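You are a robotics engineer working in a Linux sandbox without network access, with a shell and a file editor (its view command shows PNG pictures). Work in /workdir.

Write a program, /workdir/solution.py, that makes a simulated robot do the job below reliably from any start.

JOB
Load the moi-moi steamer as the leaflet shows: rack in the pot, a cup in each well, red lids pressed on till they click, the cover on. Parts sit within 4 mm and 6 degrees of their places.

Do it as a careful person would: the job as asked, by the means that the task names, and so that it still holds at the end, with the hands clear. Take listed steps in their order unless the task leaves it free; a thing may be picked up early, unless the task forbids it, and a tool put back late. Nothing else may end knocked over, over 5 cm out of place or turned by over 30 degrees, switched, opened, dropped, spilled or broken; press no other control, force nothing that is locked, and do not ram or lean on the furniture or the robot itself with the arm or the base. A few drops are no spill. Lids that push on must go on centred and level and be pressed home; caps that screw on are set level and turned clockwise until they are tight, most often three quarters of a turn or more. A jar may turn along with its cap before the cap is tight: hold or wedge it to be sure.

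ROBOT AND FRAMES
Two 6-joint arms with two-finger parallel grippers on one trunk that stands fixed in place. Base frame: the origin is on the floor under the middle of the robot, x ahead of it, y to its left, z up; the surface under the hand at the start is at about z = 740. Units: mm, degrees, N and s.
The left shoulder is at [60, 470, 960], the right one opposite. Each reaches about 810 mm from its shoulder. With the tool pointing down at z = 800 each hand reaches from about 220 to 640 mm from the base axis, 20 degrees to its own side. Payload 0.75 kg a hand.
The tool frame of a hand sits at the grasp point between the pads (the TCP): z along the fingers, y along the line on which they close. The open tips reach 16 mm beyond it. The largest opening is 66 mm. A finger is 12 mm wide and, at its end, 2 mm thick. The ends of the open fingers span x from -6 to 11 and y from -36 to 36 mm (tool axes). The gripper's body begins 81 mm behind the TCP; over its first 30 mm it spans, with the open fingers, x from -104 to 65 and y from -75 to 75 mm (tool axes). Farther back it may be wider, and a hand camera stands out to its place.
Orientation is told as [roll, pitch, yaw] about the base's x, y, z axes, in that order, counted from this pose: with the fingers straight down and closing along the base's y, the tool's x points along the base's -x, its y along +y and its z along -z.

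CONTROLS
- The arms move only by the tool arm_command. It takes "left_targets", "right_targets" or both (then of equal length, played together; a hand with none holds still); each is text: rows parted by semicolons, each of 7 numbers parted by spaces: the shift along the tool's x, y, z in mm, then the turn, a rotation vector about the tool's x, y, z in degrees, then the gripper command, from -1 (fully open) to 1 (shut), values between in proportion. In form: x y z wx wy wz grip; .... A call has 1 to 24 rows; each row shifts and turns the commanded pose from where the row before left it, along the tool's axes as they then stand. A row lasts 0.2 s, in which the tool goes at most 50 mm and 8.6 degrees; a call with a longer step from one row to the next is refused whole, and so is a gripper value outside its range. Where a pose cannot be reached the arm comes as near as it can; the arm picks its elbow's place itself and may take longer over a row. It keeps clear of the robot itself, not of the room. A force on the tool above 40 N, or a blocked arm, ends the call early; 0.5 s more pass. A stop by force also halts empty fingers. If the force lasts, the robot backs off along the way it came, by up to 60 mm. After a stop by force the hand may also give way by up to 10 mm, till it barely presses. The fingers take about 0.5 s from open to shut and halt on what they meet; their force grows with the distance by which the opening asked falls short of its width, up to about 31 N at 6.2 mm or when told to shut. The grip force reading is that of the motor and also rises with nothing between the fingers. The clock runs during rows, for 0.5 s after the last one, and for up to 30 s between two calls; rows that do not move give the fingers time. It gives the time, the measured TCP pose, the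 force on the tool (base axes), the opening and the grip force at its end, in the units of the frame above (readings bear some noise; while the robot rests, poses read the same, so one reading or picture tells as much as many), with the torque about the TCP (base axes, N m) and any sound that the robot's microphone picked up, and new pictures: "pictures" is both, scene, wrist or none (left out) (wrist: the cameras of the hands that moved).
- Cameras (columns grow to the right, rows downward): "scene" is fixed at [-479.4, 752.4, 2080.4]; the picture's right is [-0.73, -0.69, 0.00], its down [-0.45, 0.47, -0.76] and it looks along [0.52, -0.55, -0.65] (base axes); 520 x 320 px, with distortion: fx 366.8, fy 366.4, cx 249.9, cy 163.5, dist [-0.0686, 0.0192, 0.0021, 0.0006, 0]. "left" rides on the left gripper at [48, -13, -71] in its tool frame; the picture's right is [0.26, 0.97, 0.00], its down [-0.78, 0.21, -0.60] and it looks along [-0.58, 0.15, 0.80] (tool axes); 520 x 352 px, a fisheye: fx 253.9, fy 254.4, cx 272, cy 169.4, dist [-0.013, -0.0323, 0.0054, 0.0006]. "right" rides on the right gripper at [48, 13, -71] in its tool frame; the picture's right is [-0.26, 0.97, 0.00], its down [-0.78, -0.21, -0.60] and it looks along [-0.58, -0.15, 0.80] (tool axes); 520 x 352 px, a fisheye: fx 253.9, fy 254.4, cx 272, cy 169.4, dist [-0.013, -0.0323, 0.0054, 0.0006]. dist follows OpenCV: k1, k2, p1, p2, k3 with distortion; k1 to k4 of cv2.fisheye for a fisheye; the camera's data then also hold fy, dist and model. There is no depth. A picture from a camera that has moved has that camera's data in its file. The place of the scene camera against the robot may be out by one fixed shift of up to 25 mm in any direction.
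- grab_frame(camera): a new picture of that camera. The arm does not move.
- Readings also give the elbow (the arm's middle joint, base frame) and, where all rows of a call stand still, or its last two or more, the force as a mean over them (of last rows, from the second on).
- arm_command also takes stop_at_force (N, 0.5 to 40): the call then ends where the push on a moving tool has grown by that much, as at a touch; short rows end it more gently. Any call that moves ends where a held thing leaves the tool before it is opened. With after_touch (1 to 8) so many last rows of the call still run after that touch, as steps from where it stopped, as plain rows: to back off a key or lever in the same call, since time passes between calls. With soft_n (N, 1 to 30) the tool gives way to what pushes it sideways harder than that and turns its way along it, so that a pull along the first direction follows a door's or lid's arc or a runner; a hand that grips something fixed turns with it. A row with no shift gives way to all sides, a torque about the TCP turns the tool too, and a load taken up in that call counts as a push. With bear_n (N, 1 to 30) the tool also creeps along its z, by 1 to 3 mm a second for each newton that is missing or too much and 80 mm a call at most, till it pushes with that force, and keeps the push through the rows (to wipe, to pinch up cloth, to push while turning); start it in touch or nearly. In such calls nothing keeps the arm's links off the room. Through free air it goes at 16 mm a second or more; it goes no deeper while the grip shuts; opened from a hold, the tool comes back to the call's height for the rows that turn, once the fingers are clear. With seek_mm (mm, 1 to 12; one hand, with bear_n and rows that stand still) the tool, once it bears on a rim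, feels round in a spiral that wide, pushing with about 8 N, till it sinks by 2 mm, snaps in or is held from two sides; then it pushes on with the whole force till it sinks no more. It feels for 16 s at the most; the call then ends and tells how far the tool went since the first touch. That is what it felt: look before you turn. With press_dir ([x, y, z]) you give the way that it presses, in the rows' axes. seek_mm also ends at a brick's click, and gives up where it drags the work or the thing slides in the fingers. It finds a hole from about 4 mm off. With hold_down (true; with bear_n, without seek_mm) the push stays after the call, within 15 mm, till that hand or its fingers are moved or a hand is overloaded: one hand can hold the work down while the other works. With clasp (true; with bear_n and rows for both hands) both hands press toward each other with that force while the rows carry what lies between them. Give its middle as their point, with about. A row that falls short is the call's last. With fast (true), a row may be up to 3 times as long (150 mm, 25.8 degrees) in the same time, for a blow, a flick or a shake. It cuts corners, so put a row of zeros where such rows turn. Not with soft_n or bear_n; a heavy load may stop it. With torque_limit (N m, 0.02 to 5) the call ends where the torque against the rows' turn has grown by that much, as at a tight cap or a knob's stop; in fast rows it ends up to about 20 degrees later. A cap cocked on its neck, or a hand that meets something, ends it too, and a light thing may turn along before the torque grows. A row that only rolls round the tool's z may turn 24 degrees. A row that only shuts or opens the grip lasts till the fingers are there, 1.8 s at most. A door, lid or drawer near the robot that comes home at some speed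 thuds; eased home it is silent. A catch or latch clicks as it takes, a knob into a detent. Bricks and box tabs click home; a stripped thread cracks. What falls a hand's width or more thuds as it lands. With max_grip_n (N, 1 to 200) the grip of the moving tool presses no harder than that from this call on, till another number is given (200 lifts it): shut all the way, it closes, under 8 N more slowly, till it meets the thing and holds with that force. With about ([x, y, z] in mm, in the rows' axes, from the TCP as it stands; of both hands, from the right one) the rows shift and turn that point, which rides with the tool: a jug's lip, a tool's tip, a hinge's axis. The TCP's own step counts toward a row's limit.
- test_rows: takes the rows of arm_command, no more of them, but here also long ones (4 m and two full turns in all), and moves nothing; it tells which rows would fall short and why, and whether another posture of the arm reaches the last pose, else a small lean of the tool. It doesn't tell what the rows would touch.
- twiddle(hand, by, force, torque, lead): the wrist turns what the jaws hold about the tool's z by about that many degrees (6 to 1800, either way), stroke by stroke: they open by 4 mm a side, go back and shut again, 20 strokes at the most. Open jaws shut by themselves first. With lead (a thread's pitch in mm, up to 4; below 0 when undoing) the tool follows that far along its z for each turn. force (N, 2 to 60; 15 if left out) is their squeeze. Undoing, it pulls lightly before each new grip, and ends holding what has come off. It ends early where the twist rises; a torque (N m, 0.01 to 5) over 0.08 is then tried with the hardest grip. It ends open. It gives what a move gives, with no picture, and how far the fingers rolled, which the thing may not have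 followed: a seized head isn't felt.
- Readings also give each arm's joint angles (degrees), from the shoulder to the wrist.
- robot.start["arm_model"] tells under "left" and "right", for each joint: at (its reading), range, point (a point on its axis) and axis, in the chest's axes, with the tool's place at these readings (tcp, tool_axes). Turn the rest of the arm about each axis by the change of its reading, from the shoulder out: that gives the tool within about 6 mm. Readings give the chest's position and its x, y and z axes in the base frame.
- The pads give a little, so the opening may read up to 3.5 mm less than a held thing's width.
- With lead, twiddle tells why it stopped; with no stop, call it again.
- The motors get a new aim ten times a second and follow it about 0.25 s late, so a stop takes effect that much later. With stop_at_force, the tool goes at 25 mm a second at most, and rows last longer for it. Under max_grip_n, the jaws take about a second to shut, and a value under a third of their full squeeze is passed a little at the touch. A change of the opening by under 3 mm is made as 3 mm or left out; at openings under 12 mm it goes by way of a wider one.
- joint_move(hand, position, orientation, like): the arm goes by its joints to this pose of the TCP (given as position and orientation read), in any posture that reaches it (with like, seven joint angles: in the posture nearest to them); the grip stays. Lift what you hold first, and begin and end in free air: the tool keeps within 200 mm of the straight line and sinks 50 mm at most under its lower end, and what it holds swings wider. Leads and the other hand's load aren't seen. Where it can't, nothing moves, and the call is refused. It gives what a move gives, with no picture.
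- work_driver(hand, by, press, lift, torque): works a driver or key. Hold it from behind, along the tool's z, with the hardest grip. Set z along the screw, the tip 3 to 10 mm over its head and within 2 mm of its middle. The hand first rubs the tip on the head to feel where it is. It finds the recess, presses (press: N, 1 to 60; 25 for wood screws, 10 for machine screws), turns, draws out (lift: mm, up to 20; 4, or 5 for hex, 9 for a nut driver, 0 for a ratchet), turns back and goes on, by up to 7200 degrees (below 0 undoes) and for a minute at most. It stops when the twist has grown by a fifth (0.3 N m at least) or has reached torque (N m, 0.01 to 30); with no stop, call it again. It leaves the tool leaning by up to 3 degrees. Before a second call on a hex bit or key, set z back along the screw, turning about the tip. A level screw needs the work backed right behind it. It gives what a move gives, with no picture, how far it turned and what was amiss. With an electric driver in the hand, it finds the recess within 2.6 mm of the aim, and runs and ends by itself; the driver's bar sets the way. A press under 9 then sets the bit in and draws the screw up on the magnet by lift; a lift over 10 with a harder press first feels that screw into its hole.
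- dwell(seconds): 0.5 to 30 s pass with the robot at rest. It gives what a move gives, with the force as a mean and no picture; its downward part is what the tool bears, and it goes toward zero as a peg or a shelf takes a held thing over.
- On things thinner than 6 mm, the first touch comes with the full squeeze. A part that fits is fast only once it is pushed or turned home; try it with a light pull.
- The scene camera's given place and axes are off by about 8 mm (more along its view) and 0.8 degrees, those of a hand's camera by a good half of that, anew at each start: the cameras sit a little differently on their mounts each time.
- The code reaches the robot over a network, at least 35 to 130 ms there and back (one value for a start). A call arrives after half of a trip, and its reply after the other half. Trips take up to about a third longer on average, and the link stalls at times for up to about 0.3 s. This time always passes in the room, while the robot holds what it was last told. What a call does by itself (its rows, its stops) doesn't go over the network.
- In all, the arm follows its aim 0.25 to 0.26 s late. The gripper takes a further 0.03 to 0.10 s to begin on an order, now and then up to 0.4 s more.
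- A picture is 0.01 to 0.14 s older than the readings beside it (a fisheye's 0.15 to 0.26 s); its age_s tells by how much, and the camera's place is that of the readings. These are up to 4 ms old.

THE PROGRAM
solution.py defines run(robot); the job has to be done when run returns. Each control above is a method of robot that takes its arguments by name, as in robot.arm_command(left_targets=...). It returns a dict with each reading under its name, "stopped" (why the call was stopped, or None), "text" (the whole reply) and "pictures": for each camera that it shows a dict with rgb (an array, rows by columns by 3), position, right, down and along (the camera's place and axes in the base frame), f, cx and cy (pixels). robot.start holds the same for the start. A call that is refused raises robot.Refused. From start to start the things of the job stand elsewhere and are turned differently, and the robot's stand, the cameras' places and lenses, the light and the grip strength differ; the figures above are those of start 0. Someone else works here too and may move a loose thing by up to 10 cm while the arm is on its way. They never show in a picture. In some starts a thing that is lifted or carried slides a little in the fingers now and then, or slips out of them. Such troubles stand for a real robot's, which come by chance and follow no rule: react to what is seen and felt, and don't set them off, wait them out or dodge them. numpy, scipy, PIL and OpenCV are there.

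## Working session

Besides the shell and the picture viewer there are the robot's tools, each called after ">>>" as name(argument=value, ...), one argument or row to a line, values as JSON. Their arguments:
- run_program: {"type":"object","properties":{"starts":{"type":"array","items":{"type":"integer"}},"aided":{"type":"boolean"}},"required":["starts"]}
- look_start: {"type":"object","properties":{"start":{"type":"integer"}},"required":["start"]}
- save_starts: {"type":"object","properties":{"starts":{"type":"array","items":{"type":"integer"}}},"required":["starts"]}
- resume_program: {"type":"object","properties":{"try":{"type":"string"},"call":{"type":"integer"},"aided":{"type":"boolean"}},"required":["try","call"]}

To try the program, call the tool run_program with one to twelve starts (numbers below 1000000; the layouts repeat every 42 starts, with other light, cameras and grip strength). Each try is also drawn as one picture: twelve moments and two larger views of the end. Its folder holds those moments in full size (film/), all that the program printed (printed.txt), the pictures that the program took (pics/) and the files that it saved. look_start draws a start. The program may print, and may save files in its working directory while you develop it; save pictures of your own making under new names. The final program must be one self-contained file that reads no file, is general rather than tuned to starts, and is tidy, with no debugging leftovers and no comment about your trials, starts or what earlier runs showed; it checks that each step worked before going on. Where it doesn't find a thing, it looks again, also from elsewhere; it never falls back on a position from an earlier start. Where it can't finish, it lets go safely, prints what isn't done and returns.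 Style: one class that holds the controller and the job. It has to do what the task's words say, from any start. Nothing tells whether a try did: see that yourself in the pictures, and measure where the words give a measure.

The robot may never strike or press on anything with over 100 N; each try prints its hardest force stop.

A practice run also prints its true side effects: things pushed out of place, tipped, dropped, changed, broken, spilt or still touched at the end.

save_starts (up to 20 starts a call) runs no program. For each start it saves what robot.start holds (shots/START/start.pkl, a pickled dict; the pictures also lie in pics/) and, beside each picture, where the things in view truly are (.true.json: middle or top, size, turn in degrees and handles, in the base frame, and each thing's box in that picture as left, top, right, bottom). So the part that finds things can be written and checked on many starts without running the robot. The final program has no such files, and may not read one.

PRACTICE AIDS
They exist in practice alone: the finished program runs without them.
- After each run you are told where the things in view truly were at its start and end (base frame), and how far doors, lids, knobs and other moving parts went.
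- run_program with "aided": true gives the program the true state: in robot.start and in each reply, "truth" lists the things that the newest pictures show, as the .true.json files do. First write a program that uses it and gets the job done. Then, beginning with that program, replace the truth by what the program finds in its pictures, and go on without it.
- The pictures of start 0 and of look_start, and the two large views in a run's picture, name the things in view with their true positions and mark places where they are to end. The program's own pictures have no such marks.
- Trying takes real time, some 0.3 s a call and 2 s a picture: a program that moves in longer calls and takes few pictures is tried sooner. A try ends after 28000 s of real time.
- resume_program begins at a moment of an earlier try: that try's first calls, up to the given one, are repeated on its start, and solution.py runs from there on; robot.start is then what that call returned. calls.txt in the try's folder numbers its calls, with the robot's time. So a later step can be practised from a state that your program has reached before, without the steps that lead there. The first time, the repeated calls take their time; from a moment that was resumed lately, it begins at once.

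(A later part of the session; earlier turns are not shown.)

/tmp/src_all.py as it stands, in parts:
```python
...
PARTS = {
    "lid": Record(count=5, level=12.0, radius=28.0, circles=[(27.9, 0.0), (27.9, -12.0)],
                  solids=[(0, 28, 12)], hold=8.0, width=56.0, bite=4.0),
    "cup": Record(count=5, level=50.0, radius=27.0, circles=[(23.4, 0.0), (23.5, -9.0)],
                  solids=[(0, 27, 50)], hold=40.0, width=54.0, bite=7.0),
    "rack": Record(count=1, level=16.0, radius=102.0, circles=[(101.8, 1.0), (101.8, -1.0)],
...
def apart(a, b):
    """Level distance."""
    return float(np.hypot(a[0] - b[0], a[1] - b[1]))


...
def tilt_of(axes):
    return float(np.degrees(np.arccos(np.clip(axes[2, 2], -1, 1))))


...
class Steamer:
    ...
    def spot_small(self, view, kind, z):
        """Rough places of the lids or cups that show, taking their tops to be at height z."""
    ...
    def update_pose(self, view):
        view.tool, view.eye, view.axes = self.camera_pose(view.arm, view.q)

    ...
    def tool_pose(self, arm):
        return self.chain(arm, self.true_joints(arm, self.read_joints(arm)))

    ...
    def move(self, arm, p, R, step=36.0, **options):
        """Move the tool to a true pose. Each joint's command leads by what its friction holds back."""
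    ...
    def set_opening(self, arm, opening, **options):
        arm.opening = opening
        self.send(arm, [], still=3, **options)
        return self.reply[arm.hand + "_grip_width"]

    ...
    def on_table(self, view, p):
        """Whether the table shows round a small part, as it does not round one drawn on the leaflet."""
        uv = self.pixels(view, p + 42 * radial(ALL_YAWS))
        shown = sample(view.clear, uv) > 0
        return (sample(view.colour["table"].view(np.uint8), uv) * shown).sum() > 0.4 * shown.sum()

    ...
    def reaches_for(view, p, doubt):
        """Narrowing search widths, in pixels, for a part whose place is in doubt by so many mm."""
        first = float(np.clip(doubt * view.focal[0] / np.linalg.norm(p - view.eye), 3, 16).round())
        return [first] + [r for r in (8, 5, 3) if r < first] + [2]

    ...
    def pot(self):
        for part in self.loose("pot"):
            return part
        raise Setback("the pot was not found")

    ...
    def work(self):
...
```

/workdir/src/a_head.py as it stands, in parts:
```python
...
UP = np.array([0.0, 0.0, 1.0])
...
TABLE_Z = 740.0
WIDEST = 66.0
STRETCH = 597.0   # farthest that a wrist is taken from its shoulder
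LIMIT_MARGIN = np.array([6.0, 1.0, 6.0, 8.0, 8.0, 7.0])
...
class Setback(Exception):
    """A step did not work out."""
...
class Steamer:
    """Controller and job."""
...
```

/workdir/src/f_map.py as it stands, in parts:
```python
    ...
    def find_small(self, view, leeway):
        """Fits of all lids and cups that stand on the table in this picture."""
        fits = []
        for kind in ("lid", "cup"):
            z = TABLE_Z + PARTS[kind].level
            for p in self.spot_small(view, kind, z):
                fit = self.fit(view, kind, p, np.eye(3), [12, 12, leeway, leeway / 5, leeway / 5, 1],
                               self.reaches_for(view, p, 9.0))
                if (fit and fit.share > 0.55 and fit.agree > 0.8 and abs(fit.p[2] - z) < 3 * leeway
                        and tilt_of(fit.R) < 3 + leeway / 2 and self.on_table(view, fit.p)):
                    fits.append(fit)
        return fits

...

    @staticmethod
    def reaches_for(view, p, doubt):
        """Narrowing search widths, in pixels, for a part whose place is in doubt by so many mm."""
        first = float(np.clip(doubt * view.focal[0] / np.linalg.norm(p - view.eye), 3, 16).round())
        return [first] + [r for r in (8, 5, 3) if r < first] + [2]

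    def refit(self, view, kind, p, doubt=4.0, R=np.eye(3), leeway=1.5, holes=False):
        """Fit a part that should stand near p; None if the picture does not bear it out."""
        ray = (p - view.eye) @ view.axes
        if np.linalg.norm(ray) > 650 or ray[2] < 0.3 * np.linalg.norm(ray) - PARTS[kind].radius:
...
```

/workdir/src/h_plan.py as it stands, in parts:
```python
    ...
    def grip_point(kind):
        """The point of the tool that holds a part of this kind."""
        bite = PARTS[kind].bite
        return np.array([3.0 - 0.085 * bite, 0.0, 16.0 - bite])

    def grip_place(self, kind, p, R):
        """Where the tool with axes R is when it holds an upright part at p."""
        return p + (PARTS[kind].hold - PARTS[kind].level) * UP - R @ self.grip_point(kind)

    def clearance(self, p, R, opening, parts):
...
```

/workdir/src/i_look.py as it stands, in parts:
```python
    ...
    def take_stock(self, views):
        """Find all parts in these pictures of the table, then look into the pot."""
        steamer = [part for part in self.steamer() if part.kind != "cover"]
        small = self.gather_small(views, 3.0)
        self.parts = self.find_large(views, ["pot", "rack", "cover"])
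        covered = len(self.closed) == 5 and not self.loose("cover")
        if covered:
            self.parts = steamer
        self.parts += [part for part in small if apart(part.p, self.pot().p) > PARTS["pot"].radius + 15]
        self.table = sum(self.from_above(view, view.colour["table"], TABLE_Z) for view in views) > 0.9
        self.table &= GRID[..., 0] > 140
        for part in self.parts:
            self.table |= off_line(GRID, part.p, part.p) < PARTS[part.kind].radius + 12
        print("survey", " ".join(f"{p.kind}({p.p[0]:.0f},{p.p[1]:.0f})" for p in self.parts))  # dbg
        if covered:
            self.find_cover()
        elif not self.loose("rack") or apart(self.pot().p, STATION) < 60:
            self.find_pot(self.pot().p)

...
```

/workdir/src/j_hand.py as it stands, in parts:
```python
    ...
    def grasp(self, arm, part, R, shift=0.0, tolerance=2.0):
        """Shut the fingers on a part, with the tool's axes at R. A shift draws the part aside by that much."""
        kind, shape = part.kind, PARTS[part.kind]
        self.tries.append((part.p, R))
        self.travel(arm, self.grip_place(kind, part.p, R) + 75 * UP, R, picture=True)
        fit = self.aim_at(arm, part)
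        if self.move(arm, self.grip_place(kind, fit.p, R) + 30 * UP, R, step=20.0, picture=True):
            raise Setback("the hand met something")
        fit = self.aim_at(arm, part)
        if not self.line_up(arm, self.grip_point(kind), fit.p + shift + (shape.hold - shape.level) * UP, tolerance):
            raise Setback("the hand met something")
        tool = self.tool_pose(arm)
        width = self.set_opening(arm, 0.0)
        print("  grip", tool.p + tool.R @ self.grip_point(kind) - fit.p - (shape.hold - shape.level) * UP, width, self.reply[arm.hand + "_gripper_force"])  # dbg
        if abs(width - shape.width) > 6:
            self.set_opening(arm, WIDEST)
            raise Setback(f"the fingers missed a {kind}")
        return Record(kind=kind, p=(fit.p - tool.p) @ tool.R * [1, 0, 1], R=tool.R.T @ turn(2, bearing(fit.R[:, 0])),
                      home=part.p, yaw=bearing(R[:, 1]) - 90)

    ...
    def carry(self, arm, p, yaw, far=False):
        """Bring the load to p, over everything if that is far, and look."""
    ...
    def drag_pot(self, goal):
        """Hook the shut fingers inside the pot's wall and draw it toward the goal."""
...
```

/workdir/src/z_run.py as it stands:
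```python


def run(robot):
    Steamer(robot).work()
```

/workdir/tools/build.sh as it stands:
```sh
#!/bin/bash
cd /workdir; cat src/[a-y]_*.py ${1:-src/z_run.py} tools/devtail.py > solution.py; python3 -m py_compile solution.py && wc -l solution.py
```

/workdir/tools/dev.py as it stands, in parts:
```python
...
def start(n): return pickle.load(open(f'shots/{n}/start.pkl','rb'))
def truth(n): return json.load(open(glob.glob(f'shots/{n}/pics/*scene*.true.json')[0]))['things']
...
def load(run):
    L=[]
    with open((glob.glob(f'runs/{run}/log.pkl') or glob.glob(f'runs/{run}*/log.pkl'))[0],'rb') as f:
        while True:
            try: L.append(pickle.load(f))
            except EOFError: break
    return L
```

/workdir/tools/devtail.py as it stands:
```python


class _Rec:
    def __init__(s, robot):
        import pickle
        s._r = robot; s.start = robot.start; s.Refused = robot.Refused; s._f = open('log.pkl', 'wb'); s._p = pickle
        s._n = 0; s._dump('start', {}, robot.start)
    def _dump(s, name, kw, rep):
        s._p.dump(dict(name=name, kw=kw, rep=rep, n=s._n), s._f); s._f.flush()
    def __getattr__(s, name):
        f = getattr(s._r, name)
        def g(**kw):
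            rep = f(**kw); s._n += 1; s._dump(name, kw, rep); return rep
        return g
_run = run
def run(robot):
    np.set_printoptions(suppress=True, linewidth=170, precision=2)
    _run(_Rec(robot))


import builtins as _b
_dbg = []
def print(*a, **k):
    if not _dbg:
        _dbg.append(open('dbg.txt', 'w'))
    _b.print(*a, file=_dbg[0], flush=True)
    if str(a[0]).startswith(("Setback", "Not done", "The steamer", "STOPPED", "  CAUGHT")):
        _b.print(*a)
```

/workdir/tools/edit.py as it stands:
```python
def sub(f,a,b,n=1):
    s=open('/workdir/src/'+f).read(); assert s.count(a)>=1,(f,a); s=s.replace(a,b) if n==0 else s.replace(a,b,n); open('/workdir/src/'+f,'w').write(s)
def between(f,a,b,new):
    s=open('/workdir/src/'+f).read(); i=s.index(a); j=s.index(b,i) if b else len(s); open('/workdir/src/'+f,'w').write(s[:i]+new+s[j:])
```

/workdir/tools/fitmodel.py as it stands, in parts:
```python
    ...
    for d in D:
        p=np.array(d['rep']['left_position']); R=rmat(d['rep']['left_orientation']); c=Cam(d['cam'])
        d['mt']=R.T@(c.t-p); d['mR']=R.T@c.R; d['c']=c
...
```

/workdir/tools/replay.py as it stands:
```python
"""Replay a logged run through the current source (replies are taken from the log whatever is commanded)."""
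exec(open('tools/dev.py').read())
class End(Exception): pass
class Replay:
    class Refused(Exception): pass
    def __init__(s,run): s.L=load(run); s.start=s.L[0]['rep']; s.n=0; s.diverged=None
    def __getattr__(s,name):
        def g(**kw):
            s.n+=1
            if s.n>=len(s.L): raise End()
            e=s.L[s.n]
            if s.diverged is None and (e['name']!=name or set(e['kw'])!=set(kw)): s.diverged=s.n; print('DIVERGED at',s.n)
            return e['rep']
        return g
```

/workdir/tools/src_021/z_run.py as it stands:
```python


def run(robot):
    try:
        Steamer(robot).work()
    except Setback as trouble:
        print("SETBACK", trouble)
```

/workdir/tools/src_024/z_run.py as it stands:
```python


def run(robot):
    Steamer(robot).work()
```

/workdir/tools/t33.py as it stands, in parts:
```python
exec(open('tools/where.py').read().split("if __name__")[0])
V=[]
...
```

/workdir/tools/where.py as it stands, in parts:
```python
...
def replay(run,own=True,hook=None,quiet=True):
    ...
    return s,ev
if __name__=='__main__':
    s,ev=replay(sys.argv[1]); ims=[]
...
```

View /workdir/view/b.png

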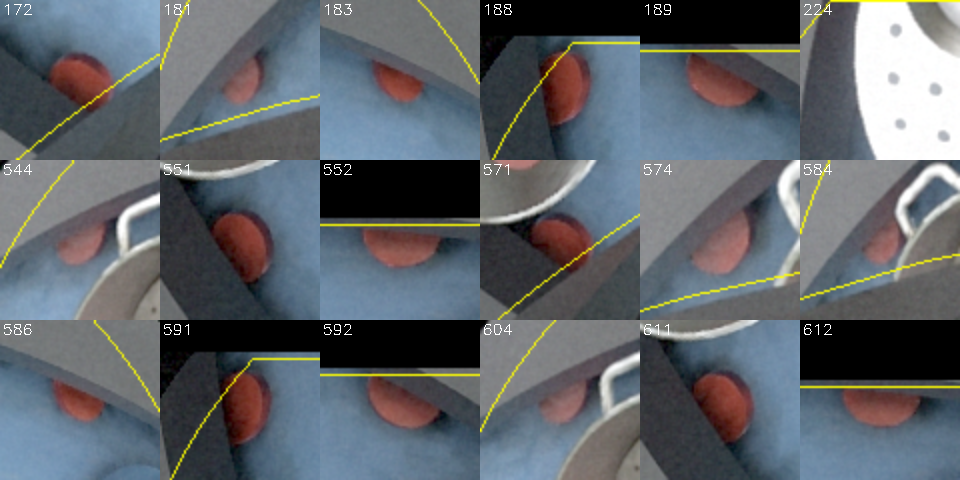

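```bash
cd /workdir && cat > tools/t38.py <<'EOF'
exec(open('tools/where.py').read().split("if __name__")[0])
import os
from multiprocessing import Pool
def one(run):
    out=[]
    def hook(g,s,r):
        S=g['Steamer']; ot=S.take_stock; cnt=[0]
        def ts(self,views):
            ot(self,views); cnt[0]+=1
            for v in views:
                self.update_pose(v)
                for kind in ('lid','cup'):
                    z=740+PARTS[kind].level
                    for p in self.spot_small(v,kind,z):
                        fit=self.fit(v,kind,p,np.eye(3),[12,12,3,.6,.6,1],self.reaches_for(v,p,9.))
                        if fit and fit.share>0.25 and fit.agree>0.8 and abs(fit.p[2]-z)<9 and tilt_of(fit.R)<4.5 and self.on_table(v,fit.p):
                            d=min([apart(q.p,fit.p) for q in self.parts if q.kind==kind and not q.seat]+[999])
                            if apart(fit.p,self.pot().p)>127: out.append((run,kind,fit.p.round(),round(fit.share,2),round(fit.agree,2),round(d,1)))
            if cnt[0]>=2: raise End()
        S.take_stock=ts
        if 'Setback' not in open(f'runs/{run}/dbg.txt').read(): cnt[0]=1
    try: replay(run,hook=hook)
    except Exception as e: print(run,repr(e))
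    return out
runs=[os.path.basename(d) for d in sorted(glob.glob('runs/025*'))]
with Pool(2) as P: R=sum(P.map(one,runs),[])
print(len(R), sum(r[3]<=.55 for r in R))
for r in R:
    if r[5]>6: print(r)
EOF
time python3 tools/t38.py
```

```text
827 99
('025_start16', 'lid', array([ 389., -225.,  750.]), np.float64(1.0), np.float64(1.0), 6.7)
('025_start16', 'cup', array([594., 700., 789.]), np.float64(0.3), np.float64(1.0), 159.4)
('025_start16', 'lid', array([ 179., -136.,  752.]), np.float64(0.26), np.float64(0.86), 229.6)
('025_start19', 'lid', array([229., 191., 752.]), np.float64(0.33), np.float64(1.0), 126.3)
('025_start2', 'lid', array([414., 199., 752.]), np.float64(0.26), np.float64(1.0), 228.9)
('025_start2', 'lid', array([274., 148., 751.]), np.float64(0.39), np.float64(1.0), 139.8)
('025_start2', 'cup', array([305., 153., 790.]), np.float64(0.41), np.float64(0.84), 7.2)
('025_start21', 'lid', array([ 716., -239.,  750.]), np.float64(0.89), np.float64(0.89), 7.7)
real	0m45.287s
user	1m8.352s
sys	0m1.418s
```

```bash
cd /workdir && for r in 11 17 2 21; do echo "== $r"; grep -B7 -A1 CAUGHT runs/025_start$r/dbg.txt | cut -c1-120; done; echo; grep -h "seat" runs/025_*/dbg.txt | grep False
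```

```text
== 11
      miss [-0.26 -2.87 20.99] [-1.1 -2.4  2. ]
      miss [-1.72 -1.43 12.15] [-3.  -4.4  1.1]
      miss [-1.62 -1.48  5.67] [-4.6 -6.   0.5]
      miss [-0.25 -0.22 -0.68] [-4.4 -7.1  1.5]
      miss [-0.25 -0.22 10.82] [-4.4 -7.1  1.5]
      miss [0.62 0.97 7.48] [-3.2 -4.   1.7]
   down [1.85 3.03 7.36] [-1.8 -3.1  3.7]
  CAUGHT
  load [-0.12 -0.02  0.06] [ 0.22 -0.7   0.01] 0.68 0.98 54.3
== 17
      miss [-1.08 -0.8  13.38] [-2.3 -6.2  0.9]
      miss [-0.73 -0.97  6.87] [-2.3 -6.1  1.5]
      miss [-0.16 -0.33 -1.37] [-5.7 -9.8  1.3]
      miss [-0.16 -0.33 10.13] [-5.7 -9.8  1.3]
      miss [0.42 0.55 6.06] [-3.  -3.4  1.5]
      miss [1.51 2.58 6.03] [-0.1 -0.3  6.4]
   down [3.13 4.49 7.99] [0.3 2.  2.6]
  CAUGHT
  load [ 0.26  0.43 -0.44] [-2.24  1.1   0.  ] 0.72 0.96 54.8
== 2
      miss [ 0.49 -0.86 -1.14] [-0.5  2.3  0.2]
      miss [ 0.49 -0.86 10.36] [-0.5  2.3  0.2]
      miss [ 1.39 -0.51  6.17] [1.3 0.6 0.1]
      miss [1.56 0.6  2.55] [0.2 0.1 2.6]
      miss [1.75 0.94 2.4 ] [4.3 3.2 8.7]
      miss [1.75 1.08 2.34] [2.5 3.7 8.6]
   down [1.87 1.47 4.77] [0.6 1.5 5.1]
  CAUGHT
  load [ 0.26 -0.42  0.29] [-0.49  0.06  0.  ] 0.22 1.0 31.2
== 21
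      miss [-0.12 -0.95 -0.55] [ 1.8 -2.1  2.1]
      miss [-0.12 -0.95 10.95] [ 1.8 -2.1  2.1]
      miss [1.77 0.68 7.17] [ 0.6 -1.5  2.1]
      miss [ 2.13 -0.73  4.83] [-3.1  5.8  5.8]
      miss [ 3.14 -2.27  4.67] [ 0.7 -1.4  9.3]
      miss [ 2.85 -3.23  3.75] [ 4.5 -6.2 11. ]
   down [ 1.7  -2.72  6.29] [-2.3  2.   3.3]
  CAUGHT
  load [ 0.21 -0.39  0.03] [ 4.47  2.96 -0.06] 0.69 1.0 54.2
--
      miss [-0.64 -0.32  5.22] [-2.3 -4.3  1.9]
      miss [0.04 0.43 0.53] [-0.8 -0.9  1.8]
      miss [ 0.04  0.43 12.03] [-0.8 -0.9  1.8]
      miss [0.88 1.07 5.97] [-0.4 -1.   2.2]
      miss [1.34 1.56 3.99] [1.  1.7 7.3]
      miss [0.9  1.03 4.14] [ 3.3  6.1 10.5]
   down [1.47 2.   6.88] [-2.3 -2.4  6.4]
  CAUGHT
  load [ 0.01 -0.   -0.04] [ 0.26 -0.1   0.  ] 0.71 1.0 54.7
```

```bash
cd /workdir && cp -r src tools/src_025 && python3 - <<'EOF'
exec(open('tools/edit.py').read())
sub('a_head.py','''WIDEST = 66.0
''','''STAND_X = 165.0   # the front of the robot's stand, which bounds the table
WIDEST = 66.0
''')
sub('h_plan.py','''    def grip_place(self, kind, p, R):
        """Where the tool with axes R is when it holds an upright part at p."""
        return p + (PARTS[kind].hold - PARTS[kind].level) * UP - R @ self.grip_point(kind)
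''','''    @staticmethod
    def held_at(kind, p):
        """Where an upright part at p is held: ahead of its middle if it lies against the robot's stand."""
        return np.array([max(p[0], STAND_X + 21), p[1], p[2] + PARTS[kind].hold - PARTS[kind].level])

    def grip_place(self, kind, p, R):
        """Where the tool with axes R is when it holds an upright part at p."""
        return self.held_at(kind, p) - R @ self.grip_point(kind)
''')
sub('j_hand.py','''fit.p + shift + (shape.hold - shape.level) * UP, tolerance)''','''self.held_at(kind, fit.p + shift), tolerance)''')
sub('f_map.py','''                if (fit and fit.share > 0.55 and fit.agree > 0.8''','''                least = 0.55 if p[0] > STAND_X + 40 else 0.35   # the stand may hide half of a part
                if (fit and fit.share > least and fit.agree > 0.8''')
sub('i_look.py','GRID[..., 0] > 140','GRID[..., 0] > STAND_X')
EOF
cat > tools/inject.py <<'EOF'
import pickle,sys
plan=eval(sys.argv[1])
keys={tuple(pickle.load(open(f'/workdir/shots/{n}/start.pkl','rb'))['left_position']):v for n,v in plan.items()}
open('/tmp/tail.py','w').write('''

_PLAN = %r
def run(robot):
    s = Steamer(robot)
    what = _PLAN.get(tuple(robot.start["left_position"]))
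    print("Setback-free note: scenario", what)
    if what and what[0] == "drop":
        _, kind, count, where = what
        state = dict(n=0)
        put, line_up, land = s.put, s.line_up, s.land
        def drop(arm):
            state["armed"] = False
            s.set_opening(arm, WIDEST); arm.load = None
            tool = s.tool_pose(arm)
            s.move(arm, tool.p + 20 * UP, tool.R, picture=True)
            raise Setback("INJECTED drop")
        def put2(arm, place, yaw, heights, tolerance, marks=()):
            if arm.load.kind == kind and tolerance < 3:
                state["n"] += 1
                state["armed"] = state["n"] == count
                if state["armed"] and where == "high":
                    s.carry(arm, place + heights[0] * UP, yaw, far=True); drop(arm)
            return put(arm, place, yaw, heights, tolerance, marks)
        def line_up2(arm, *a):
            if state.get("armed") and where == "aim": drop(arm)
            return line_up(arm, *a)
        def land2(arm, *a):
            if state.get("armed") and where == "entry": drop(arm)
            return land(arm, *a)
        s.put, s.line_up, s.land = put2, line_up2, land2
    if what and what[0] == "drag":
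        _, name, count, goal = what
        f = getattr(s, name); state = dict(n=0)
        def g(*a):
            f(*a); state["n"] += 1
            if state["n"] == count:
                print("Setback-free note: INJECTED drag")
                s.drag_pot(np.array(goal, float))
        setattr(s, name, g)
    s.work()
''' % keys)
EOF
python3 - <<'EOF'
exec(open('tools/dev.py').read())
for n in (25,29,30,31): print(n,[(t['name'][-3:],int(t['centre'][0]),int(t['centre'][1])) for t in truth(n)])
EOF
```

```text
25 [('pot', 550, 150), ('ack', 693, 557), ('cup', 330, 409), ('cup', 493, 437), ('cup', 474, 590), ('cup', 550, 322), ('cup', 367, 320), ('ver', 595, -110), ('lid', 430, -40), ('lid', 300, 13), ('lid', 305, 216), ('lid', 673, -303), ('lid', 420, -317)]
29 [('pot', 552, 38), ('ack', 575, 326), ('cup', 298, 229), ('cup', 316, 43), ('cup', 416, 515), ('cup', 289, 361), ('cup', 509, 521), ('ver', 570, -225), ('lid', 338, -106), ('lid', 335, -197), ('lid', 250, -198), ('lid', 312, -376), ('lid', 409, -489)]
30 [('pot', 560, 63), ('ack', 580, 310), ('cup', 246, 191), ('cup', 372, 247), ('cup', 279, 306), ('cup', 324, 450), ('cup', 479, 550), ('ver', 553, -215), ('lid', 355, 137), ('lid', 229, -171), ('lid', 362, -293), ('lid', 265, -85), ('lid', 536, -455)]
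31 [('pot', 546, 146), ('ack', 597, 385), ('cup', 321, 186), ('cup', 393, 359), ('cup', 621, 574), ('cup', 425, 631), ('cup', 301, 383), ('ver', 580, -132), ('lid', 388, -83), ('lid', 462, -329), ('lid', 314, 65), ('lid', 242, -153), ('lid', 581, -330)]
```

```bash
cd /workdir && python3 tools/inject.py "{22:('drop','lid',2,'aim'),23:('drop','cup',3,'aim'),24:('drop','cover',1,'aim'),25:('drag','load_cup',3,(385,45,740)),27:('drop','lid',4,'entry'),28:('drop','rack',1,'aim'),29:('drag','load_lid',2,(390,30,740)),30:('drop','cup',2,'entry')}" && tools/build.sh /tmp/tail.py
```

```text
1588 solution.py
```

>>> run_program(
  starts=[16,22,23,24,25,27,28,29,30,31,32,34],
  aided=true,
)

```text
start 16: the program ran to its end; ended at 993 s after 692 calls; force stops 0; side effects: none; picture: runs/027_start16/film.png
truly, at the start (base frame, mm): steamer pot middle [560.0, 72.0, 790.0], turned -1.0 degrees; steamer rack middle [590.0, 305.0, 782.0], turned -90.0 degrees; moi-moi cup middle [364.0, 263.0, 765.0], turned 159.0 degrees; moi-moi cup middle [429.0, 347.0, 765.0], turned -80.0 degrees; moi-moi cup middle [388.0, 476.0, 765.0], turned -83.0 degrees; moi-moi cup middle [660.0, 507.0, 765.0], turned 150.0 degrees; moi-moi cup middle [531.0, 551.0, 765.0], turned 64.0 degrees; steamer cover middle [567.0, -215.0, 760.0], turned -84.0 degrees; red cup lid middle [344.0, 134.0, 746.0], turned -66.0 degrees; red cup lid middle [237.0, -106.0, 746.0], turned -105.0 degrees; red cup lid middle [386.0, -222.0, 746.0], turned 55.0 degrees; red cup lid middle [377.0, -410.0, 746.0], turned 36.0 degrees; red cup lid middle [673.0, -396.0, 746.0], turned -80.0 degrees
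truly, at the end (base frame, mm): steamer pot middle [327.0, -9.0, 790.0], turned 2.0 degrees; steamer rack middle [327.0, -8.0, 787.0], turned -141.0 degrees; moi-moi cup middle [292.0, -61.0, 785.0], turned 65.0 degrees; moi-moi cup middle [368.0, -58.0, 785.0], turned -109.0 degrees; moi-moi cup middle [388.0, 16.0, 785.0], turned -57.0 degrees; steamer cover middle [327.0, -9.0, 853.0], turned -55.0 degrees; red cup lid middle [388.0, 16.0, 808.0], turned -9.0 degrees; red cup lid middle [292.0, -61.0, 808.0], turned 18.0 degrees; red cup lid middle [368.0, -58.0, 808.0], turned -19.0 degrees; red cup lid middle [323.0, 57.0, 808.0], turned 94.0 degrees; red cup lid middle [265.0, 10.0, 808.0], turned 61.0 degrees
Setback-free note: scenario None
  CAUGHT
The steamer is loaded.

start 22: the program ran to its end; ended at 1095 s after 625 calls; force stops 0; side effects: none; picture: runs/027_start22/film.png
truly, at the start (base frame, mm): steamer pot middle [547.0, 56.0, 790.0], turned 1.0 degrees; steamer rack middle [590.0, 305.0, 782.0], turned -90.0 degrees; moi-moi cup middle [418.0, 428.0, 765.0], turned 124.0 degrees; moi-moi cup middle [647.0, 484.0, 765.0], turned -128.0 degrees; moi-moi cup middle [325.0, 375.0, 765.0], turned -92.0 degrees; moi-moi cup middle [239.0, 159.0, 765.0], turned -89.0 degrees; moi-moi cup middle [564.0, 603.0, 765.0], turned -35.0 degrees; steamer cover middle [591.0, -220.0, 760.0], turned -91.0 degrees; red cup lid middle [334.0, 127.0, 746.0], turned 60.0 degrees; red cup lid middle [592.0, -486.0, 746.0], turned 112.0 degrees; red cup lid middle [347.0, -231.0, 746.0], turned -28.0 degrees; red cup lid middle [322.0, -64.0, 746.0], turned 166.0 degrees; red cup lid middle [491.0, -395.0, 746.0], turned -86.0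 degrees
truly, at the end (base frame, mm): steamer pot middle [330.0, -7.0, 790.0], turned 3.0 degrees; steamer rack middle [330.0, -6.0, 787.0], turned -142.0 degrees; moi-moi cup middle [391.0, 17.0, 785.0], turned 153.0 degrees; moi-moi cup middle [371.0, -57.0, 785.0], turned -144.0 degrees; moi-moi cup middle [294.0, -59.0, 785.0], turned -171.0 degrees; steamer cover middle [331.0, -6.0, 853.0], turned -30.0 degrees; red cup lid middle [391.0, 17.0, 808.0], turned -112.0 degrees; red cup lid middle [268.0, 13.0, 808.0], turned -100.0 degrees; red cup lid middle [371.0, -57.0, 808.0], turned -96.0 degrees; red cup lid middle [294.0, -59.0, 808.0], turned -121.0 degrees; red cup lid middle [328.0, 58.0, 808.0], turned -20.0 degrees
Setback-free note: scenario ('drop', 'lid', 2, 'aim')
STOPPED stopped in row 6 (left hand): the held thing left the tool; the commanded pose is now the measured one []
Setback: a part slipped from the fingers
Setback: INJECTED drop
  CAUGHT
The steamer is loaded.

start 23: the program ran to its end; ended at 1040 s after 601 calls; force stops 0; side effects: none; picture: runs/027_start23/film.png
truly, at the start (base frame, mm): steamer pot middle [600.0, 100.0, 790.0], turned 0.0 degrees; steamer rack middle [736.0, 370.0, 782.0], turned -120.0 degrees; moi-moi cup middle [532.0, 299.0, 765.0], turned -136.0 degrees; moi-moi cup middle [482.0, 402.0, 765.0], turned -115.0 degrees; moi-moi cup middle [355.0, 465.0, 765.0], turned 149.0 degrees; moi-moi cup middle [545.0, 490.0, 765.0], turned -115.0 degrees; moi-moi cup middle [333.0, 294.0, 765.0], turned 140.0 degrees; steamer cover middle [645.0, -160.0, 760.0], turned -90.0 degrees; red cup lid middle [485.0, -67.0, 746.0], turned -87.0 degrees; red cup lid middle [390.0,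 68.0, 746.0], turned 164.0 degrees; red cup lid middle [334.0, -21.0, 746.0], turned -24.0 degrees; red cup lid middle [443.0, -184.0, 746.0], turned -21.0 degrees; red cup lid middle [470.0, -319.0, 746.0], turned -47.0 degrees
truly, at the end (base frame, mm): steamer pot middle [329.0, -6.0, 790.0], turned 7.0 degrees; steamer rack middle [330.0, -7.0, 787.0], turned -138.0 degrees; moi-moi cup middle [373.0, -56.0, 785.0], turned -164.0 degrees; moi-moi cup middle [389.0, 19.0, 785.0], turned -94.0 degrees; moi-moi cup middle [299.0, -63.0, 785.0], turned 49.0 degrees; steamer cover middle [329.0, -6.0, 853.0], turned -58.0 degrees; red cup lid middle [322.0, 57.0, 808.0], turned -59.0 degrees; red cup lid middle [389.0, 19.0, 808.0], turned -124.0 degrees; red cup lid middle [299.0, -63.0, 808.0], turned 141.0 degrees; red cup lid middle [373.0, -56.0, 808.0], turned -98.0 degrees; red cup lid middle [267.0, 8.0, 808.0], turned 86.0 degrees
Setback-free note: scenario ('drop', 'cup', 3, 'aim')
Setback: a cup is not where it was
Setback: INJECTED drop
The steamer is loaded.

start 24: the program ran to its end; ended at 955 s after 553 calls; force stops 0; side effects: none; picture: runs/027_start24/film.png
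truly, at the start (base frame, mm): steamer pot middle [550.0, 50.0, 790.0], turned 0.0 degrees; steamer rack middle [606.0, 294.0, 782.0], turned -92.0 degrees; moi-moi cup middle [316.0, 332.0, 765.0], turned -43.0 degrees; moi-moi cup middle [307.0, 95.0, 765.0], turned 57.0 degrees; moi-moi cup middle [505.0, 485.0, 765.0], turned 127.0 degrees; moi-moi cup middle [444.0, 317.0, 765.0], turned 163.0 degrees; moi-moi cup middle [652.0, 448.0, 765.0], turned 4.0 degrees; steamer cover middle [592.0, -231.0, 760.0], turned -92.0 degrees; red cup lid middle [334.0, 1.0, 746.0], turned -4.0 degrees; red cup lid middle [330.0, -117.0, 746.0], turned -165.0 degrees; red cup lid middle [357.0, -379.0, 746.0], turned -171.0 degrees; red cup lid middle [400.0, -274.0, 746.0], turned -20.0 degrees; red cup lid middle [510.0, -436.0, 746.0], turned 165.0 degrees
truly, at the end (base frame, mm): steamer pot middle [321.0, -16.0, 790.0], turned 2.0 degrees; steamer cover middle [322.0, -16.0, 853.0], turned -32.0 degrees
Setback-free note: scenario ('drop', 'cover', 1, 'aim')
  CAUGHT
Setback: INJECTED drop
The steamer is loaded.

start 25: the program ran to its end; ended at 924 s after 571 calls; force stops 0; side effects: none; picture: runs/027_start25/film.png
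truly, at the start (base frame, mm): steamer pot middle [550.0, 150.0, 790.0], turned 0.0 degrees; steamer rack middle [693.0, 557.0, 782.0], turned 40.0 degrees; moi-moi cup middle [330.0, 409.0, 765.0], turned -89.0 degrees; moi-moi cup middle [493.0, 437.0, 765.0], turned -5.0 degrees; moi-moi cup middle [474.0, 590.0, 765.0], turned -169.0 degrees; moi-moi cup middle [550.0, 322.0, 765.0], turned -129.0 degrees; moi-moi cup middle [367.0, 320.0, 765.0], turned 104.0 degrees; steamer cover middle [595.0, -110.0, 760.0], turned -90.0 degrees; red cup lid middle [430.0, -40.0, 746.0], turned -92.0 degrees; red cup lid middle [300.0, 13.0, 746.0], turned 91.0 degrees; red cup lid middle [305.0, 216.0, 746.0], turned -31.0 degrees; red cup lid middle [673.0, -303.0, 746.0], turned 60.0 degrees; red cup lid middle [420.0, -317.0, 746.0], turned 6.0 degrees
truly, at the end (base frame, mm): steamer pot middle [316.0, -2.0, 790.0], turned -5.0 degrees; steamer rack middle [316.0, -2.0, 787.0], turned -3.0 degrees; moi-moi cup middle [376.0, 14.0, 785.0], turned -45.0 degrees; moi-moi cup middle [350.0, -57.0, 785.0], turned -162.0 degrees; moi-moi cup middle [275.0, -52.0, 785.0], turned 5.0 degrees; steamer cover middle [317.0, -2.0, 853.0], turned -59.0 degrees; red cup lid middle [350.0, -57.0, 808.0], turned 171.0 degrees; red cup lid middle [275.0, -52.0, 808.0], turned -162.0 degrees; red cup lid middle [376.0, 14.0, 808.0], turned 22.0 degrees; red cup lid middle [256.0, 22.0, 808.0], turned -173.0 degrees; red cup lid middle [320.0, 63.0, 808.0], turned 57.0 degrees
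Setback-free note: scenario ('drag', 'load_cup', 3, (385, 45, 740))
Setback-free note: INJECTED drag
The steamer is loaded.

start 27: the program ran to its end; ended at 895 s after 533 calls; force stops 0; side effects: none; picture: runs/027_start27/film.png
truly, at the start (base frame, mm): steamer pot middle [558.0, 54.0, 790.0], turned 0.0 degrees; steamer rack middle [593.0, 304.0, 782.0], turned -89.0 degrees; moi-moi cup middle [348.0, 150.0, 765.0], turned 116.0 degrees; moi-moi cup middle [326.0, -39.0, 765.0], turned -139.0 degrees; moi-moi cup middle [343.0, 329.0, 765.0], turned -82.0 degrees; moi-moi cup middle [413.0, 437.0, 765.0], turned -1.0 degrees; moi-moi cup middle [564.0, 564.0, 765.0], turned -5.0 degrees; steamer cover middle [590.0, -208.0, 760.0], turned -90.0 degrees; red cup lid middle [413.0, -354.0, 746.0], turned -43.0 degrees; red cup lid middle [422.0, -174.0, 746.0], turned 109.0 degrees; red cup lid middle [379.0, -260.0, 746.0], turned -74.0 degrees; red cup lid middle [429.0, -472.0, 746.0], turned -75.0 degrees
truly, at the end (base frame, mm): steamer pot middle [329.0, -12.0, 790.0], turned 2.0 degrees; steamer rack middle [329.0, -12.0, 787.0], turned -142.0 degrees; moi-moi cup middle [370.0, -62.0, 785.0], turned 114.0 degrees; moi-moi cup middle [294.0, -65.0, 785.0], turned 25.0 degrees; moi-moi cup middle [391.0, 10.0, 785.0], turned -26.0 degrees; steamer cover middle [331.0, -11.0, 853.0], turned -59.0 degrees; red cup lid middle [391.0, 10.0, 808.0], turned -27.0 degrees; red cup lid middle [294.0, -65.0, 808.0], turned -170.0 degrees; red cup lid middle [370.0, -62.0, 808.0], turned -139.0 degrees; red cup lid middle [268.0, 5.0, 808.0], turned 33.0 degrees; red cup lid middle [328.0, 51.0, 808.0], turned -11.0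 degrees
Setback-free note: scenario ('drop', 'lid', 4, 'entry')
Setback: INJECTED drop
The steamer is loaded.

start 28: the program ran to its end; ended at 859 s after 497 calls; force stops 0; side effects: none; picture: runs/027_start28/film.png
truly, at the start (base frame, mm): steamer pot middle [556.0, 63.0, 790.0], turned 2.0 degrees; steamer rack middle [593.0, 319.0, 782.0], turned -82.0 degrees; moi-moi cup middle [426.0, 366.0, 765.0], turned 93.0 degrees; moi-moi cup middle [242.0, 180.0, 765.0], turned 158.0 degrees; moi-moi cup middle [345.0, 283.0, 765.0], turned -128.0 degrees; moi-moi cup middle [318.0, 418.0, 765.0], turned -80.0 degrees; moi-moi cup middle [510.0, 516.0, 765.0], turned 37.0 degrees; steamer cover middle [584.0, -197.0, 760.0], turned -93.0 degrees; red cup lid middle [360.0, -117.0, 746.0], turned 174.0 degrees; red cup lid middle [334.0, -26.0, 746.0], turned -77.0 degrees; red cup lid middle [416.0, -496.0, 746.0], turned 7.0 degrees; red cup lid middle [393.0, -277.0, 746.0], turned 126.0 degrees; red cup lid middle [330.0, -443.0, 746.0], turned -60.0 degrees
truly, at the end (base frame, mm): steamer pot middle [328.0, -9.0, 790.0], turned -2.0 degrees; steamer rack middle [330.0, -10.0, 787.0], turned -146.0 degrees; moi-moi cup middle [392.0, 8.0, 785.0], turned 126.0 degrees; moi-moi cup middle [289.0, -62.0, 785.0], turned 110.0 degrees; moi-moi cup middle [366.0, -64.0, 785.0], turned -154.0 degrees; moi-moi cup middle [332.0, 55.0, 785.0], turned 38.0 degrees; steamer cover middle [329.0, -9.0, 853.0], turned -103.0 degrees; red cup lid middle [289.0, -62.0, 808.0], turned -30.0 degrees; red cup lid middle [366.0, -64.0, 808.0], turned 129.0 degrees; red cup lid middle [269.0, 12.0, 808.0], turned 156.0 degrees; red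 cup lid middle [392.0, 8.0, 808.0], turned 128.0 degrees; red cup lid middle [332.0, 55.0, 808.0], turned 38.0 degrees
Setback-free note: scenario ('drop', 'rack', 1, 'aim')
Setback: INJECTED drop
The steamer is loaded.

start 29: the program ran to its end; ended at 1104 s after 648 calls; force stops 0; side effects: none; picture: runs/027_start29/film.png
truly, at the start (base frame, mm): steamer pot middle [552.0, 38.0, 790.0], turned 1.0 degrees; steamer rack middle [575.0, 326.0, 782.0], turned -90.0 degrees; moi-moi cup middle [298.0, 229.0, 765.0], turned -33.0 degrees; moi-moi cup middle [316.0, 43.0, 765.0], turned 83.0 degrees; moi-moi cup middle [416.0, 515.0, 765.0], turned 23.0 degrees; moi-moi cup middle [289.0, 361.0, 765.0], turned -47.0 degrees; moi-moi cup middle [509.0, 521.0, 765.0], turned 75.0 degrees; steamer cover middle [570.0, -225.0, 760.0], turned -94.0 degrees; red cup lid middle [338.0, -106.0, 746.0], turned 151.0 degrees; red cup lid middle [335.0, -197.0, 746.0], turned 14.0 degrees; red cup lid middle [250.0, -198.0, 746.0], turned -174.0 degrees; red cup lid middle [312.0, -376.0, 746.0], turned 94.0 degrees; red cup lid middle [409.0, -489.0, 746.0], turned 15.0 degrees
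truly, at the end (base frame, mm): steamer pot middle [326.0, 4.0, 790.0], turned 14.0 degrees; steamer rack middle [329.0, 4.0, 787.0], turned -128.0 degrees; moi-moi cup middle [307.0, -56.0, 785.0], turned -96.0 degrees; moi-moi cup middle [379.0, -35.0, 785.0], turned 105.0 degrees; moi-moi cup middle [383.0, 40.0, 785.0], turned -13.0 degrees; steamer cover middle [328.0, 4.0, 853.0], turned -15.0 degrees; red cup lid middle [383.0, 40.0, 808.0], turned 145.0 degrees; red cup lid middle [307.0, -56.0, 808.0], turned 168.0 degrees; red cup lid middle [379.0, -35.0, 808.0], turned 27.0 degrees; red cup lid middle [312.0, 67.0, 808.0], turned 106.0 degrees; red cup lid middle [264.0, 5.0, 808.0], turned 141.0 degrees
Setback-free note: scenario ('drag', 'load_lid', 2, (390, 30, 740))
  CAUGHT
  CAUGHT
  CAUGHT
Setback-free note: INJECTED drag
STOPPED stopped in row 4 (right hand): the held thing left the tool; the commanded pose is now the measured one []
Setback: a part slipped from the fingers
  CAUGHT
The steamer is loaded.

start 30: the program ran to its end; ended at 1056 s after 624 calls; force stops 0; side effects: none; picture: runs/027_start30/film.png
truly, at the start (base frame, mm): steamer pot middle [560.0, 63.0, 790.0], turned 1.0 degrees; steamer rack middle [580.0, 310.0, 782.0], turned -84.0 degrees; moi-moi cup middle [246.0, 191.0, 765.0], turned 123.0 degrees; moi-moi cup middle [372.0, 247.0, 765.0], turned -72.0 degrees; moi-moi cup middle [279.0, 306.0, 765.0], turned 22.0 degrees; moi-moi cup middle [324.0, 450.0, 765.0], turned -166.0 degrees; moi-moi cup middle [479.0, 550.0, 765.0], turned 165.0 degrees; steamer cover middle [553.0, -215.0, 760.0], turned -109.0 degrees; red cup lid middle [355.0, 137.0, 746.0], turned 8.0 degrees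; red cup lid middle [229.0, -171.0, 746.0], turned 18.0 degrees; red cup lid middle [362.0, -293.0, 746.0], turned 3.0 degrees; red cup lid middle [265.0, -85.0, 746.0], turned -14.0 degrees; red cup lid middle [536.0, -455.0, 746.0], turned 44.0 degrees
truly, at the end (base frame, mm): steamer pot middle [328.0, -12.0, 790.0], turned 6.0 degrees; steamer rack middle [328.0, -13.0, 787.0], turned -138.0 degrees; moi-moi cup middle [297.0, -68.0, 785.0], turned 98.0 degrees; moi-moi cup middle [370.0, -60.0, 785.0], turned -90.0 degrees; moi-moi cup middle [386.0, 12.0, 785.0], turned 105.0 degrees; moi-moi cup middle [266.0, 1.0, 785.0], turned -84.0 degrees; steamer cover middle [330.0, -12.0, 853.0], turned -77.0 degrees; red cup lid middle [321.0, 51.0, 808.0], turned -35.0 degrees; red cup lid middle [297.0, -68.0, 808.0], turned 159.0 degrees; red cup lid middle [386.0, 12.0, 808.0], turned -2.0 degrees; red cup lid middle [370.0, -60.0, 808.0], turned -130.0 degrees; red cup lid middle [266.0, 1.0, 808.0], turned -163.0 degrees
Setback-free note: scenario ('drop', 'cup', 2, 'entry')
Setback: INJECTED drop
STOPPED stopped in row 6 (left hand): the held thing left the tool; the commanded pose is now the measured one []
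Setback: a part slipped from the fingers
  CAUGHT
  CAUGHT
The steamer is loaded.

start 31: the program ran to its end; ended at 974 s after 618 calls; force stops 0; side effects: none; picture: runs/027_start31/film.png
truly, at the start (base frame, mm): steamer pot middle [546.0, 146.0, 790.0], turned 0.0 degrees; steamer rack middle [597.0, 385.0, 782.0], turned -95.0 degrees; moi-moi cup middle [321.0, 186.0, 765.0], turned 98.0 degrees; moi-moi cup middle [393.0, 359.0, 765.0], turned 55.0 degrees; moi-moi cup middle [621.0, 574.0, 765.0], turned 135.0 degrees; moi-moi cup middle [425.0, 631.0, 765.0], turned 167.0 degrees; moi-moi cup middle [301.0, 383.0, 765.0], turned -69.0 degrees; steamer cover middle [580.0, -132.0, 760.0], turned -91.0 degrees; red cup lid middle [388.0, -83.0, 746.0], turned 123.0 degrees; red cup lid middle [462.0, -329.0, 746.0], turned 77.0 degrees; red cup lid middle [314.0, 65.0, 746.0], turned -104.0 degrees; red cup lid middle [242.0, -153.0, 746.0], turned -86.0 degrees; red cup lid middle [581.0, -330.0, 746.0], turned -4.0 degrees
truly, at the end (base frame, mm): steamer pot middle [333.0, -4.0, 790.0], turned -2.0 degrees; steamer rack middle [332.0, -5.0, 787.0], turned -146.0 degrees; moi-moi cup middle [292.0, -54.0, 785.0], turned 19.0 degrees; moi-moi cup middle [369.0, -57.0, 785.0], turned 19.0 degrees; moi-moi cup middle [394.0, 13.0, 785.0], turned -3.0 degrees; steamer cover middle [332.0, -5.0, 853.0], turned -61.0 degrees; red cup lid middle [369.0, -58.0, 808.0], turned 50.0 degrees; red cup lid middle [334.0, 60.0, 808.0], turned 123.0 degrees; red cup lid middle [394.0, 13.0, 808.0], turned -80.0 degrees; red cup lid middle [292.0, -54.0, 808.0], turned 5.0 degrees; red cup lid middle [273.0, 17.0, 808.0],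 turned 126.0 degrees
Setback-free note: scenario None
  CAUGHT
The steamer is loaded.

start 32: the program ran to its end; ended at 854 s after 518 calls; force stops 0; side effects: none; picture: runs/027_start32/film.png
truly, at the start (base frame, mm): steamer pot middle [558.0, 40.0, 790.0], turned 1.0 degrees; steamer rack middle [583.0, 284.0, 782.0], turned -84.0 degrees; moi-moi cup middle [312.0, 232.0, 765.0], turned 113.0 degrees; moi-moi cup middle [346.0, 94.0, 765.0], turned -139.0 degrees; moi-moi cup middle [417.0, 328.0, 765.0], turned -65.0 degrees; moi-moi cup middle [401.0, 487.0, 765.0], turned 55.0 degrees; moi-moi cup middle [631.0, 483.0, 765.0], turned 127.0 degrees; steamer cover middle [595.0, -210.0, 760.0], turned -90.0 degrees; red cup lid middle [323.0, -7.0, 746.0], turned -83.0 degrees; red cup lid middle [347.0, -218.0, 746.0], turned -25.0 degrees; red cup lid middle [364.0, -371.0, 746.0], turned -141.0 degrees; red cup lid middle [461.0, -378.0, 746.0], turned -54.0 degrees; red cup lid middle [440.0, -483.0, 746.0], turned 73.0 degrees
truly, at the end (base frame, mm): steamer pot middle [327.0, -6.0, 790.0], turned 9.0 degrees; steamer rack middle [329.0, -8.0, 787.0], turned -135.0 degrees; moi-moi cup middle [299.0, -66.0, 785.0], turned 55.0 degrees; moi-moi cup middle [375.0, -54.0, 785.0], turned -144.0 degrees; moi-moi cup middle [387.0, 21.0, 785.0], turned -22.0 degrees; steamer cover middle [329.0, -6.0, 853.0], turned -60.0 degrees; red cup lid middle [375.0, -54.0, 808.0], turned 109.0 degrees; red cup lid middle [299.0, -66.0, 808.0], turned -176.0 degrees; red cup lid middle [387.0, 21.0, 808.0], turned -92.0 degrees; red cup lid middle [319.0, 56.0, 808.0], turned 11.0 degrees; red cup lid middle [265.0, 2.0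, 808.0], turned -136.0 degrees
Setback-free note: scenario None
The steamer is loaded.

start 34: the program ran to its end; ended at 1553 s after 743 calls; force stops 0; side effects: none; picture: runs/027_start34/film.png
truly, at the start (base frame, mm): steamer pot middle [552.0, 107.0, 790.0], turned 2.0 degrees; steamer rack middle [573.0, 356.0, 782.0], turned -92.0 degrees; moi-moi cup middle [252.0, 311.0, 765.0], turned 173.0 degrees; moi-moi cup middle [297.0, 152.0, 765.0], turned 47.0 degrees; moi-moi cup middle [547.0, 529.0, 765.0], turned -123.0 degrees; moi-moi cup middle [460.0, 505.0, 765.0], turned -90.0 degrees; moi-moi cup middle [379.0, 503.0, 765.0], turned 180.0 degrees; steamer cover middle [564.0, -166.0, 760.0], turned -82.0 degrees; red cup lid middle [341.0, 41.0, 746.0], turned 163.0 degrees; red cup lid middle [354.0, -266.0, 746.0], turned 7.0 degrees; red cup lid middle [375.0, -87.0, 746.0], turned 168.0 degrees; red cup lid middle [387.0, -358.0, 746.0], turned -76.0 degrees; red cup lid middle [564.0, -343.0, 746.0], turned -180.0 degrees
truly, at the end (base frame, mm): steamer pot middle [332.0, 10.0, 790.0], turned 6.0 degrees; steamer rack middle [334.0, 10.0, 787.0], turned -138.0 degrees; moi-moi cup middle [378.0, -37.0, 785.0], turned -166.0 degrees; moi-moi cup middle [302.0, -47.0, 785.0], turned -24.0 degrees; moi-moi cup middle [328.0, 75.0, 785.0], turned 2.0 degrees; moi-moi cup middle [393.0, 34.0, 785.0], turned -167.0 degrees; steamer cover middle [564.0, -166.0, 760.0], turned -82.0 degrees; red cup lid middle [393.0, 34.0, 808.0], turned 161.0 degrees; red cup lid middle [378.0, -37.0, 808.0], turned -88.0 degrees; red cup lid middle [302.0, -47.0, 808.0], turned -57.0 degrees; red cup lid middle [328.0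, 75.0, 808.0], turned -54.0 degrees; red cup lid middle [270.0, 23.0, 808.0], turned -52.0 degrees
Setback-free note: scenario None
Setback: a cover is not where it was
Setback: a cover is not where it was
Setback: a cover is not where it was
Setback: a cover is not where it was
Setback: a cover is not where it was
Setback: a cover is not where it was
Setback: a cover is not where it was
Setback: a cover is not where it was
Setback: a cover is not where it was
Setback: a cover is not where it was
Not done: the cover is not on
```

```bash
cd /workdir && grep -v "^      miss\|^      drag\|   press\|seat" runs/027_start34/dbg.txt | grep -A14 "fetch cover" | head -24 | cut -c1-150; python3 tools/where.py 027_start34 | head -4; grep -n "aside\|Setback" runs/027_start16/dbg.txt | cut -c1-140
```

```text
fetch cover [ 559.2  -168.54  750.  ] [327.45  10.38 842.02] right 15 30.0 60.0
Setback: a cover is not where it was
survey pot(327,10) rack(330,10) lid(297,-48) cup(297,-45) lid(374,-39) cup(372,-38) lid(389,34) cup(388,35) lid(325,75) cup(324,73) lid(266,23) cup(26
survey pot(327,11) cover(559,-167)
pot [327.42  10.33 840.02] 6.5 [('rack', None), ('lid', 0), ('cup', 0), ('lid', 1), ('cup', 1), ('lid', 2), ('cup', 2), ('lid', 3), ('cup', 3), ('lid'
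fetch cover [ 558.53 -167.3   749.92] [327.42  10.33 842.02] right 15 80.0 60.0
Setback: a cover is not where it was
survey pot(327,10) cover(560,-168)
pot [326.92  10.57 840.  ] 6.5 [('rack', None), ('lid', 0), ('cup', 0), ('lid', 1), ('cup', 1), ('lid', 2), ('cup', 2), ('lid', 3), ('cup', 3), ('lid'
fetch cover [ 559.29 -167.97  749.91] [326.92  10.57 842.  ] right 15 -20.0 60.0
Setback: a cover is not where it was
survey pot(327,11) cover(557,-166)
pot [327.73   9.81 840.01] 6.0 [('rack', None), ('lid', 0), ('cup', 0), ('lid', 1), ('cup', 1), ('lid', 2), ('cup', 2), ('lid', 3), ('cup', 3), ('lid'
fetch cover [ 557.6  -167.04  750.03] [327.73   9.81 842.01] right 15 130.0 60.0
  aim [1.09 0.59 0.38] 0.25 0.3 2
Setback: a cover is not where it was
survey pot(327,10) cover(560,-167)
pot [327.38  10.15 840.02] 6.5 [('rack', None), ('lid', 0), ('cup', 0), ('lid', 1), ('cup', 1), ('lid', 2), ('cup', 2), ('lid', 3), ('cup', 3), ('lid'
fetch cover [ 559.23 -167.62  749.94] [327.38  10.15 842.02] right 15 30.0 60.0
Setback: a cover is not where it was
survey pot(327,10) cover(560,-168)
pot [327.3   10.26 840.02] 6.5 [('rack', None), ('lid', 0), ('cup', 0), ('lid', 1), ('cup', 1), ('lid', 2), ('cup', 2), ('lid', 3), ('cup', 3), ('lid'
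fetch cover [ 559.3  -168.11  749.92] [327.3   10.26 842.02] right 15 80.0 60.0
Setback: a cover is not where it was
512 Setback: a cover is not where it was 512
555 Setback: a cover is not where it was 555
578 Setback: a cover is not where it was 578
602 Setback: a cover is not where it was 602
1:Setback-free note: scenario None
3:aside lid [345.96 137.1  752.  ] [280. 200. 752.] left 15 -50.0 -40.0
31:aside lid [ 241.55 -104.32  752.08] [ 280. -204.  752.] right 15 110.0 50.0
```

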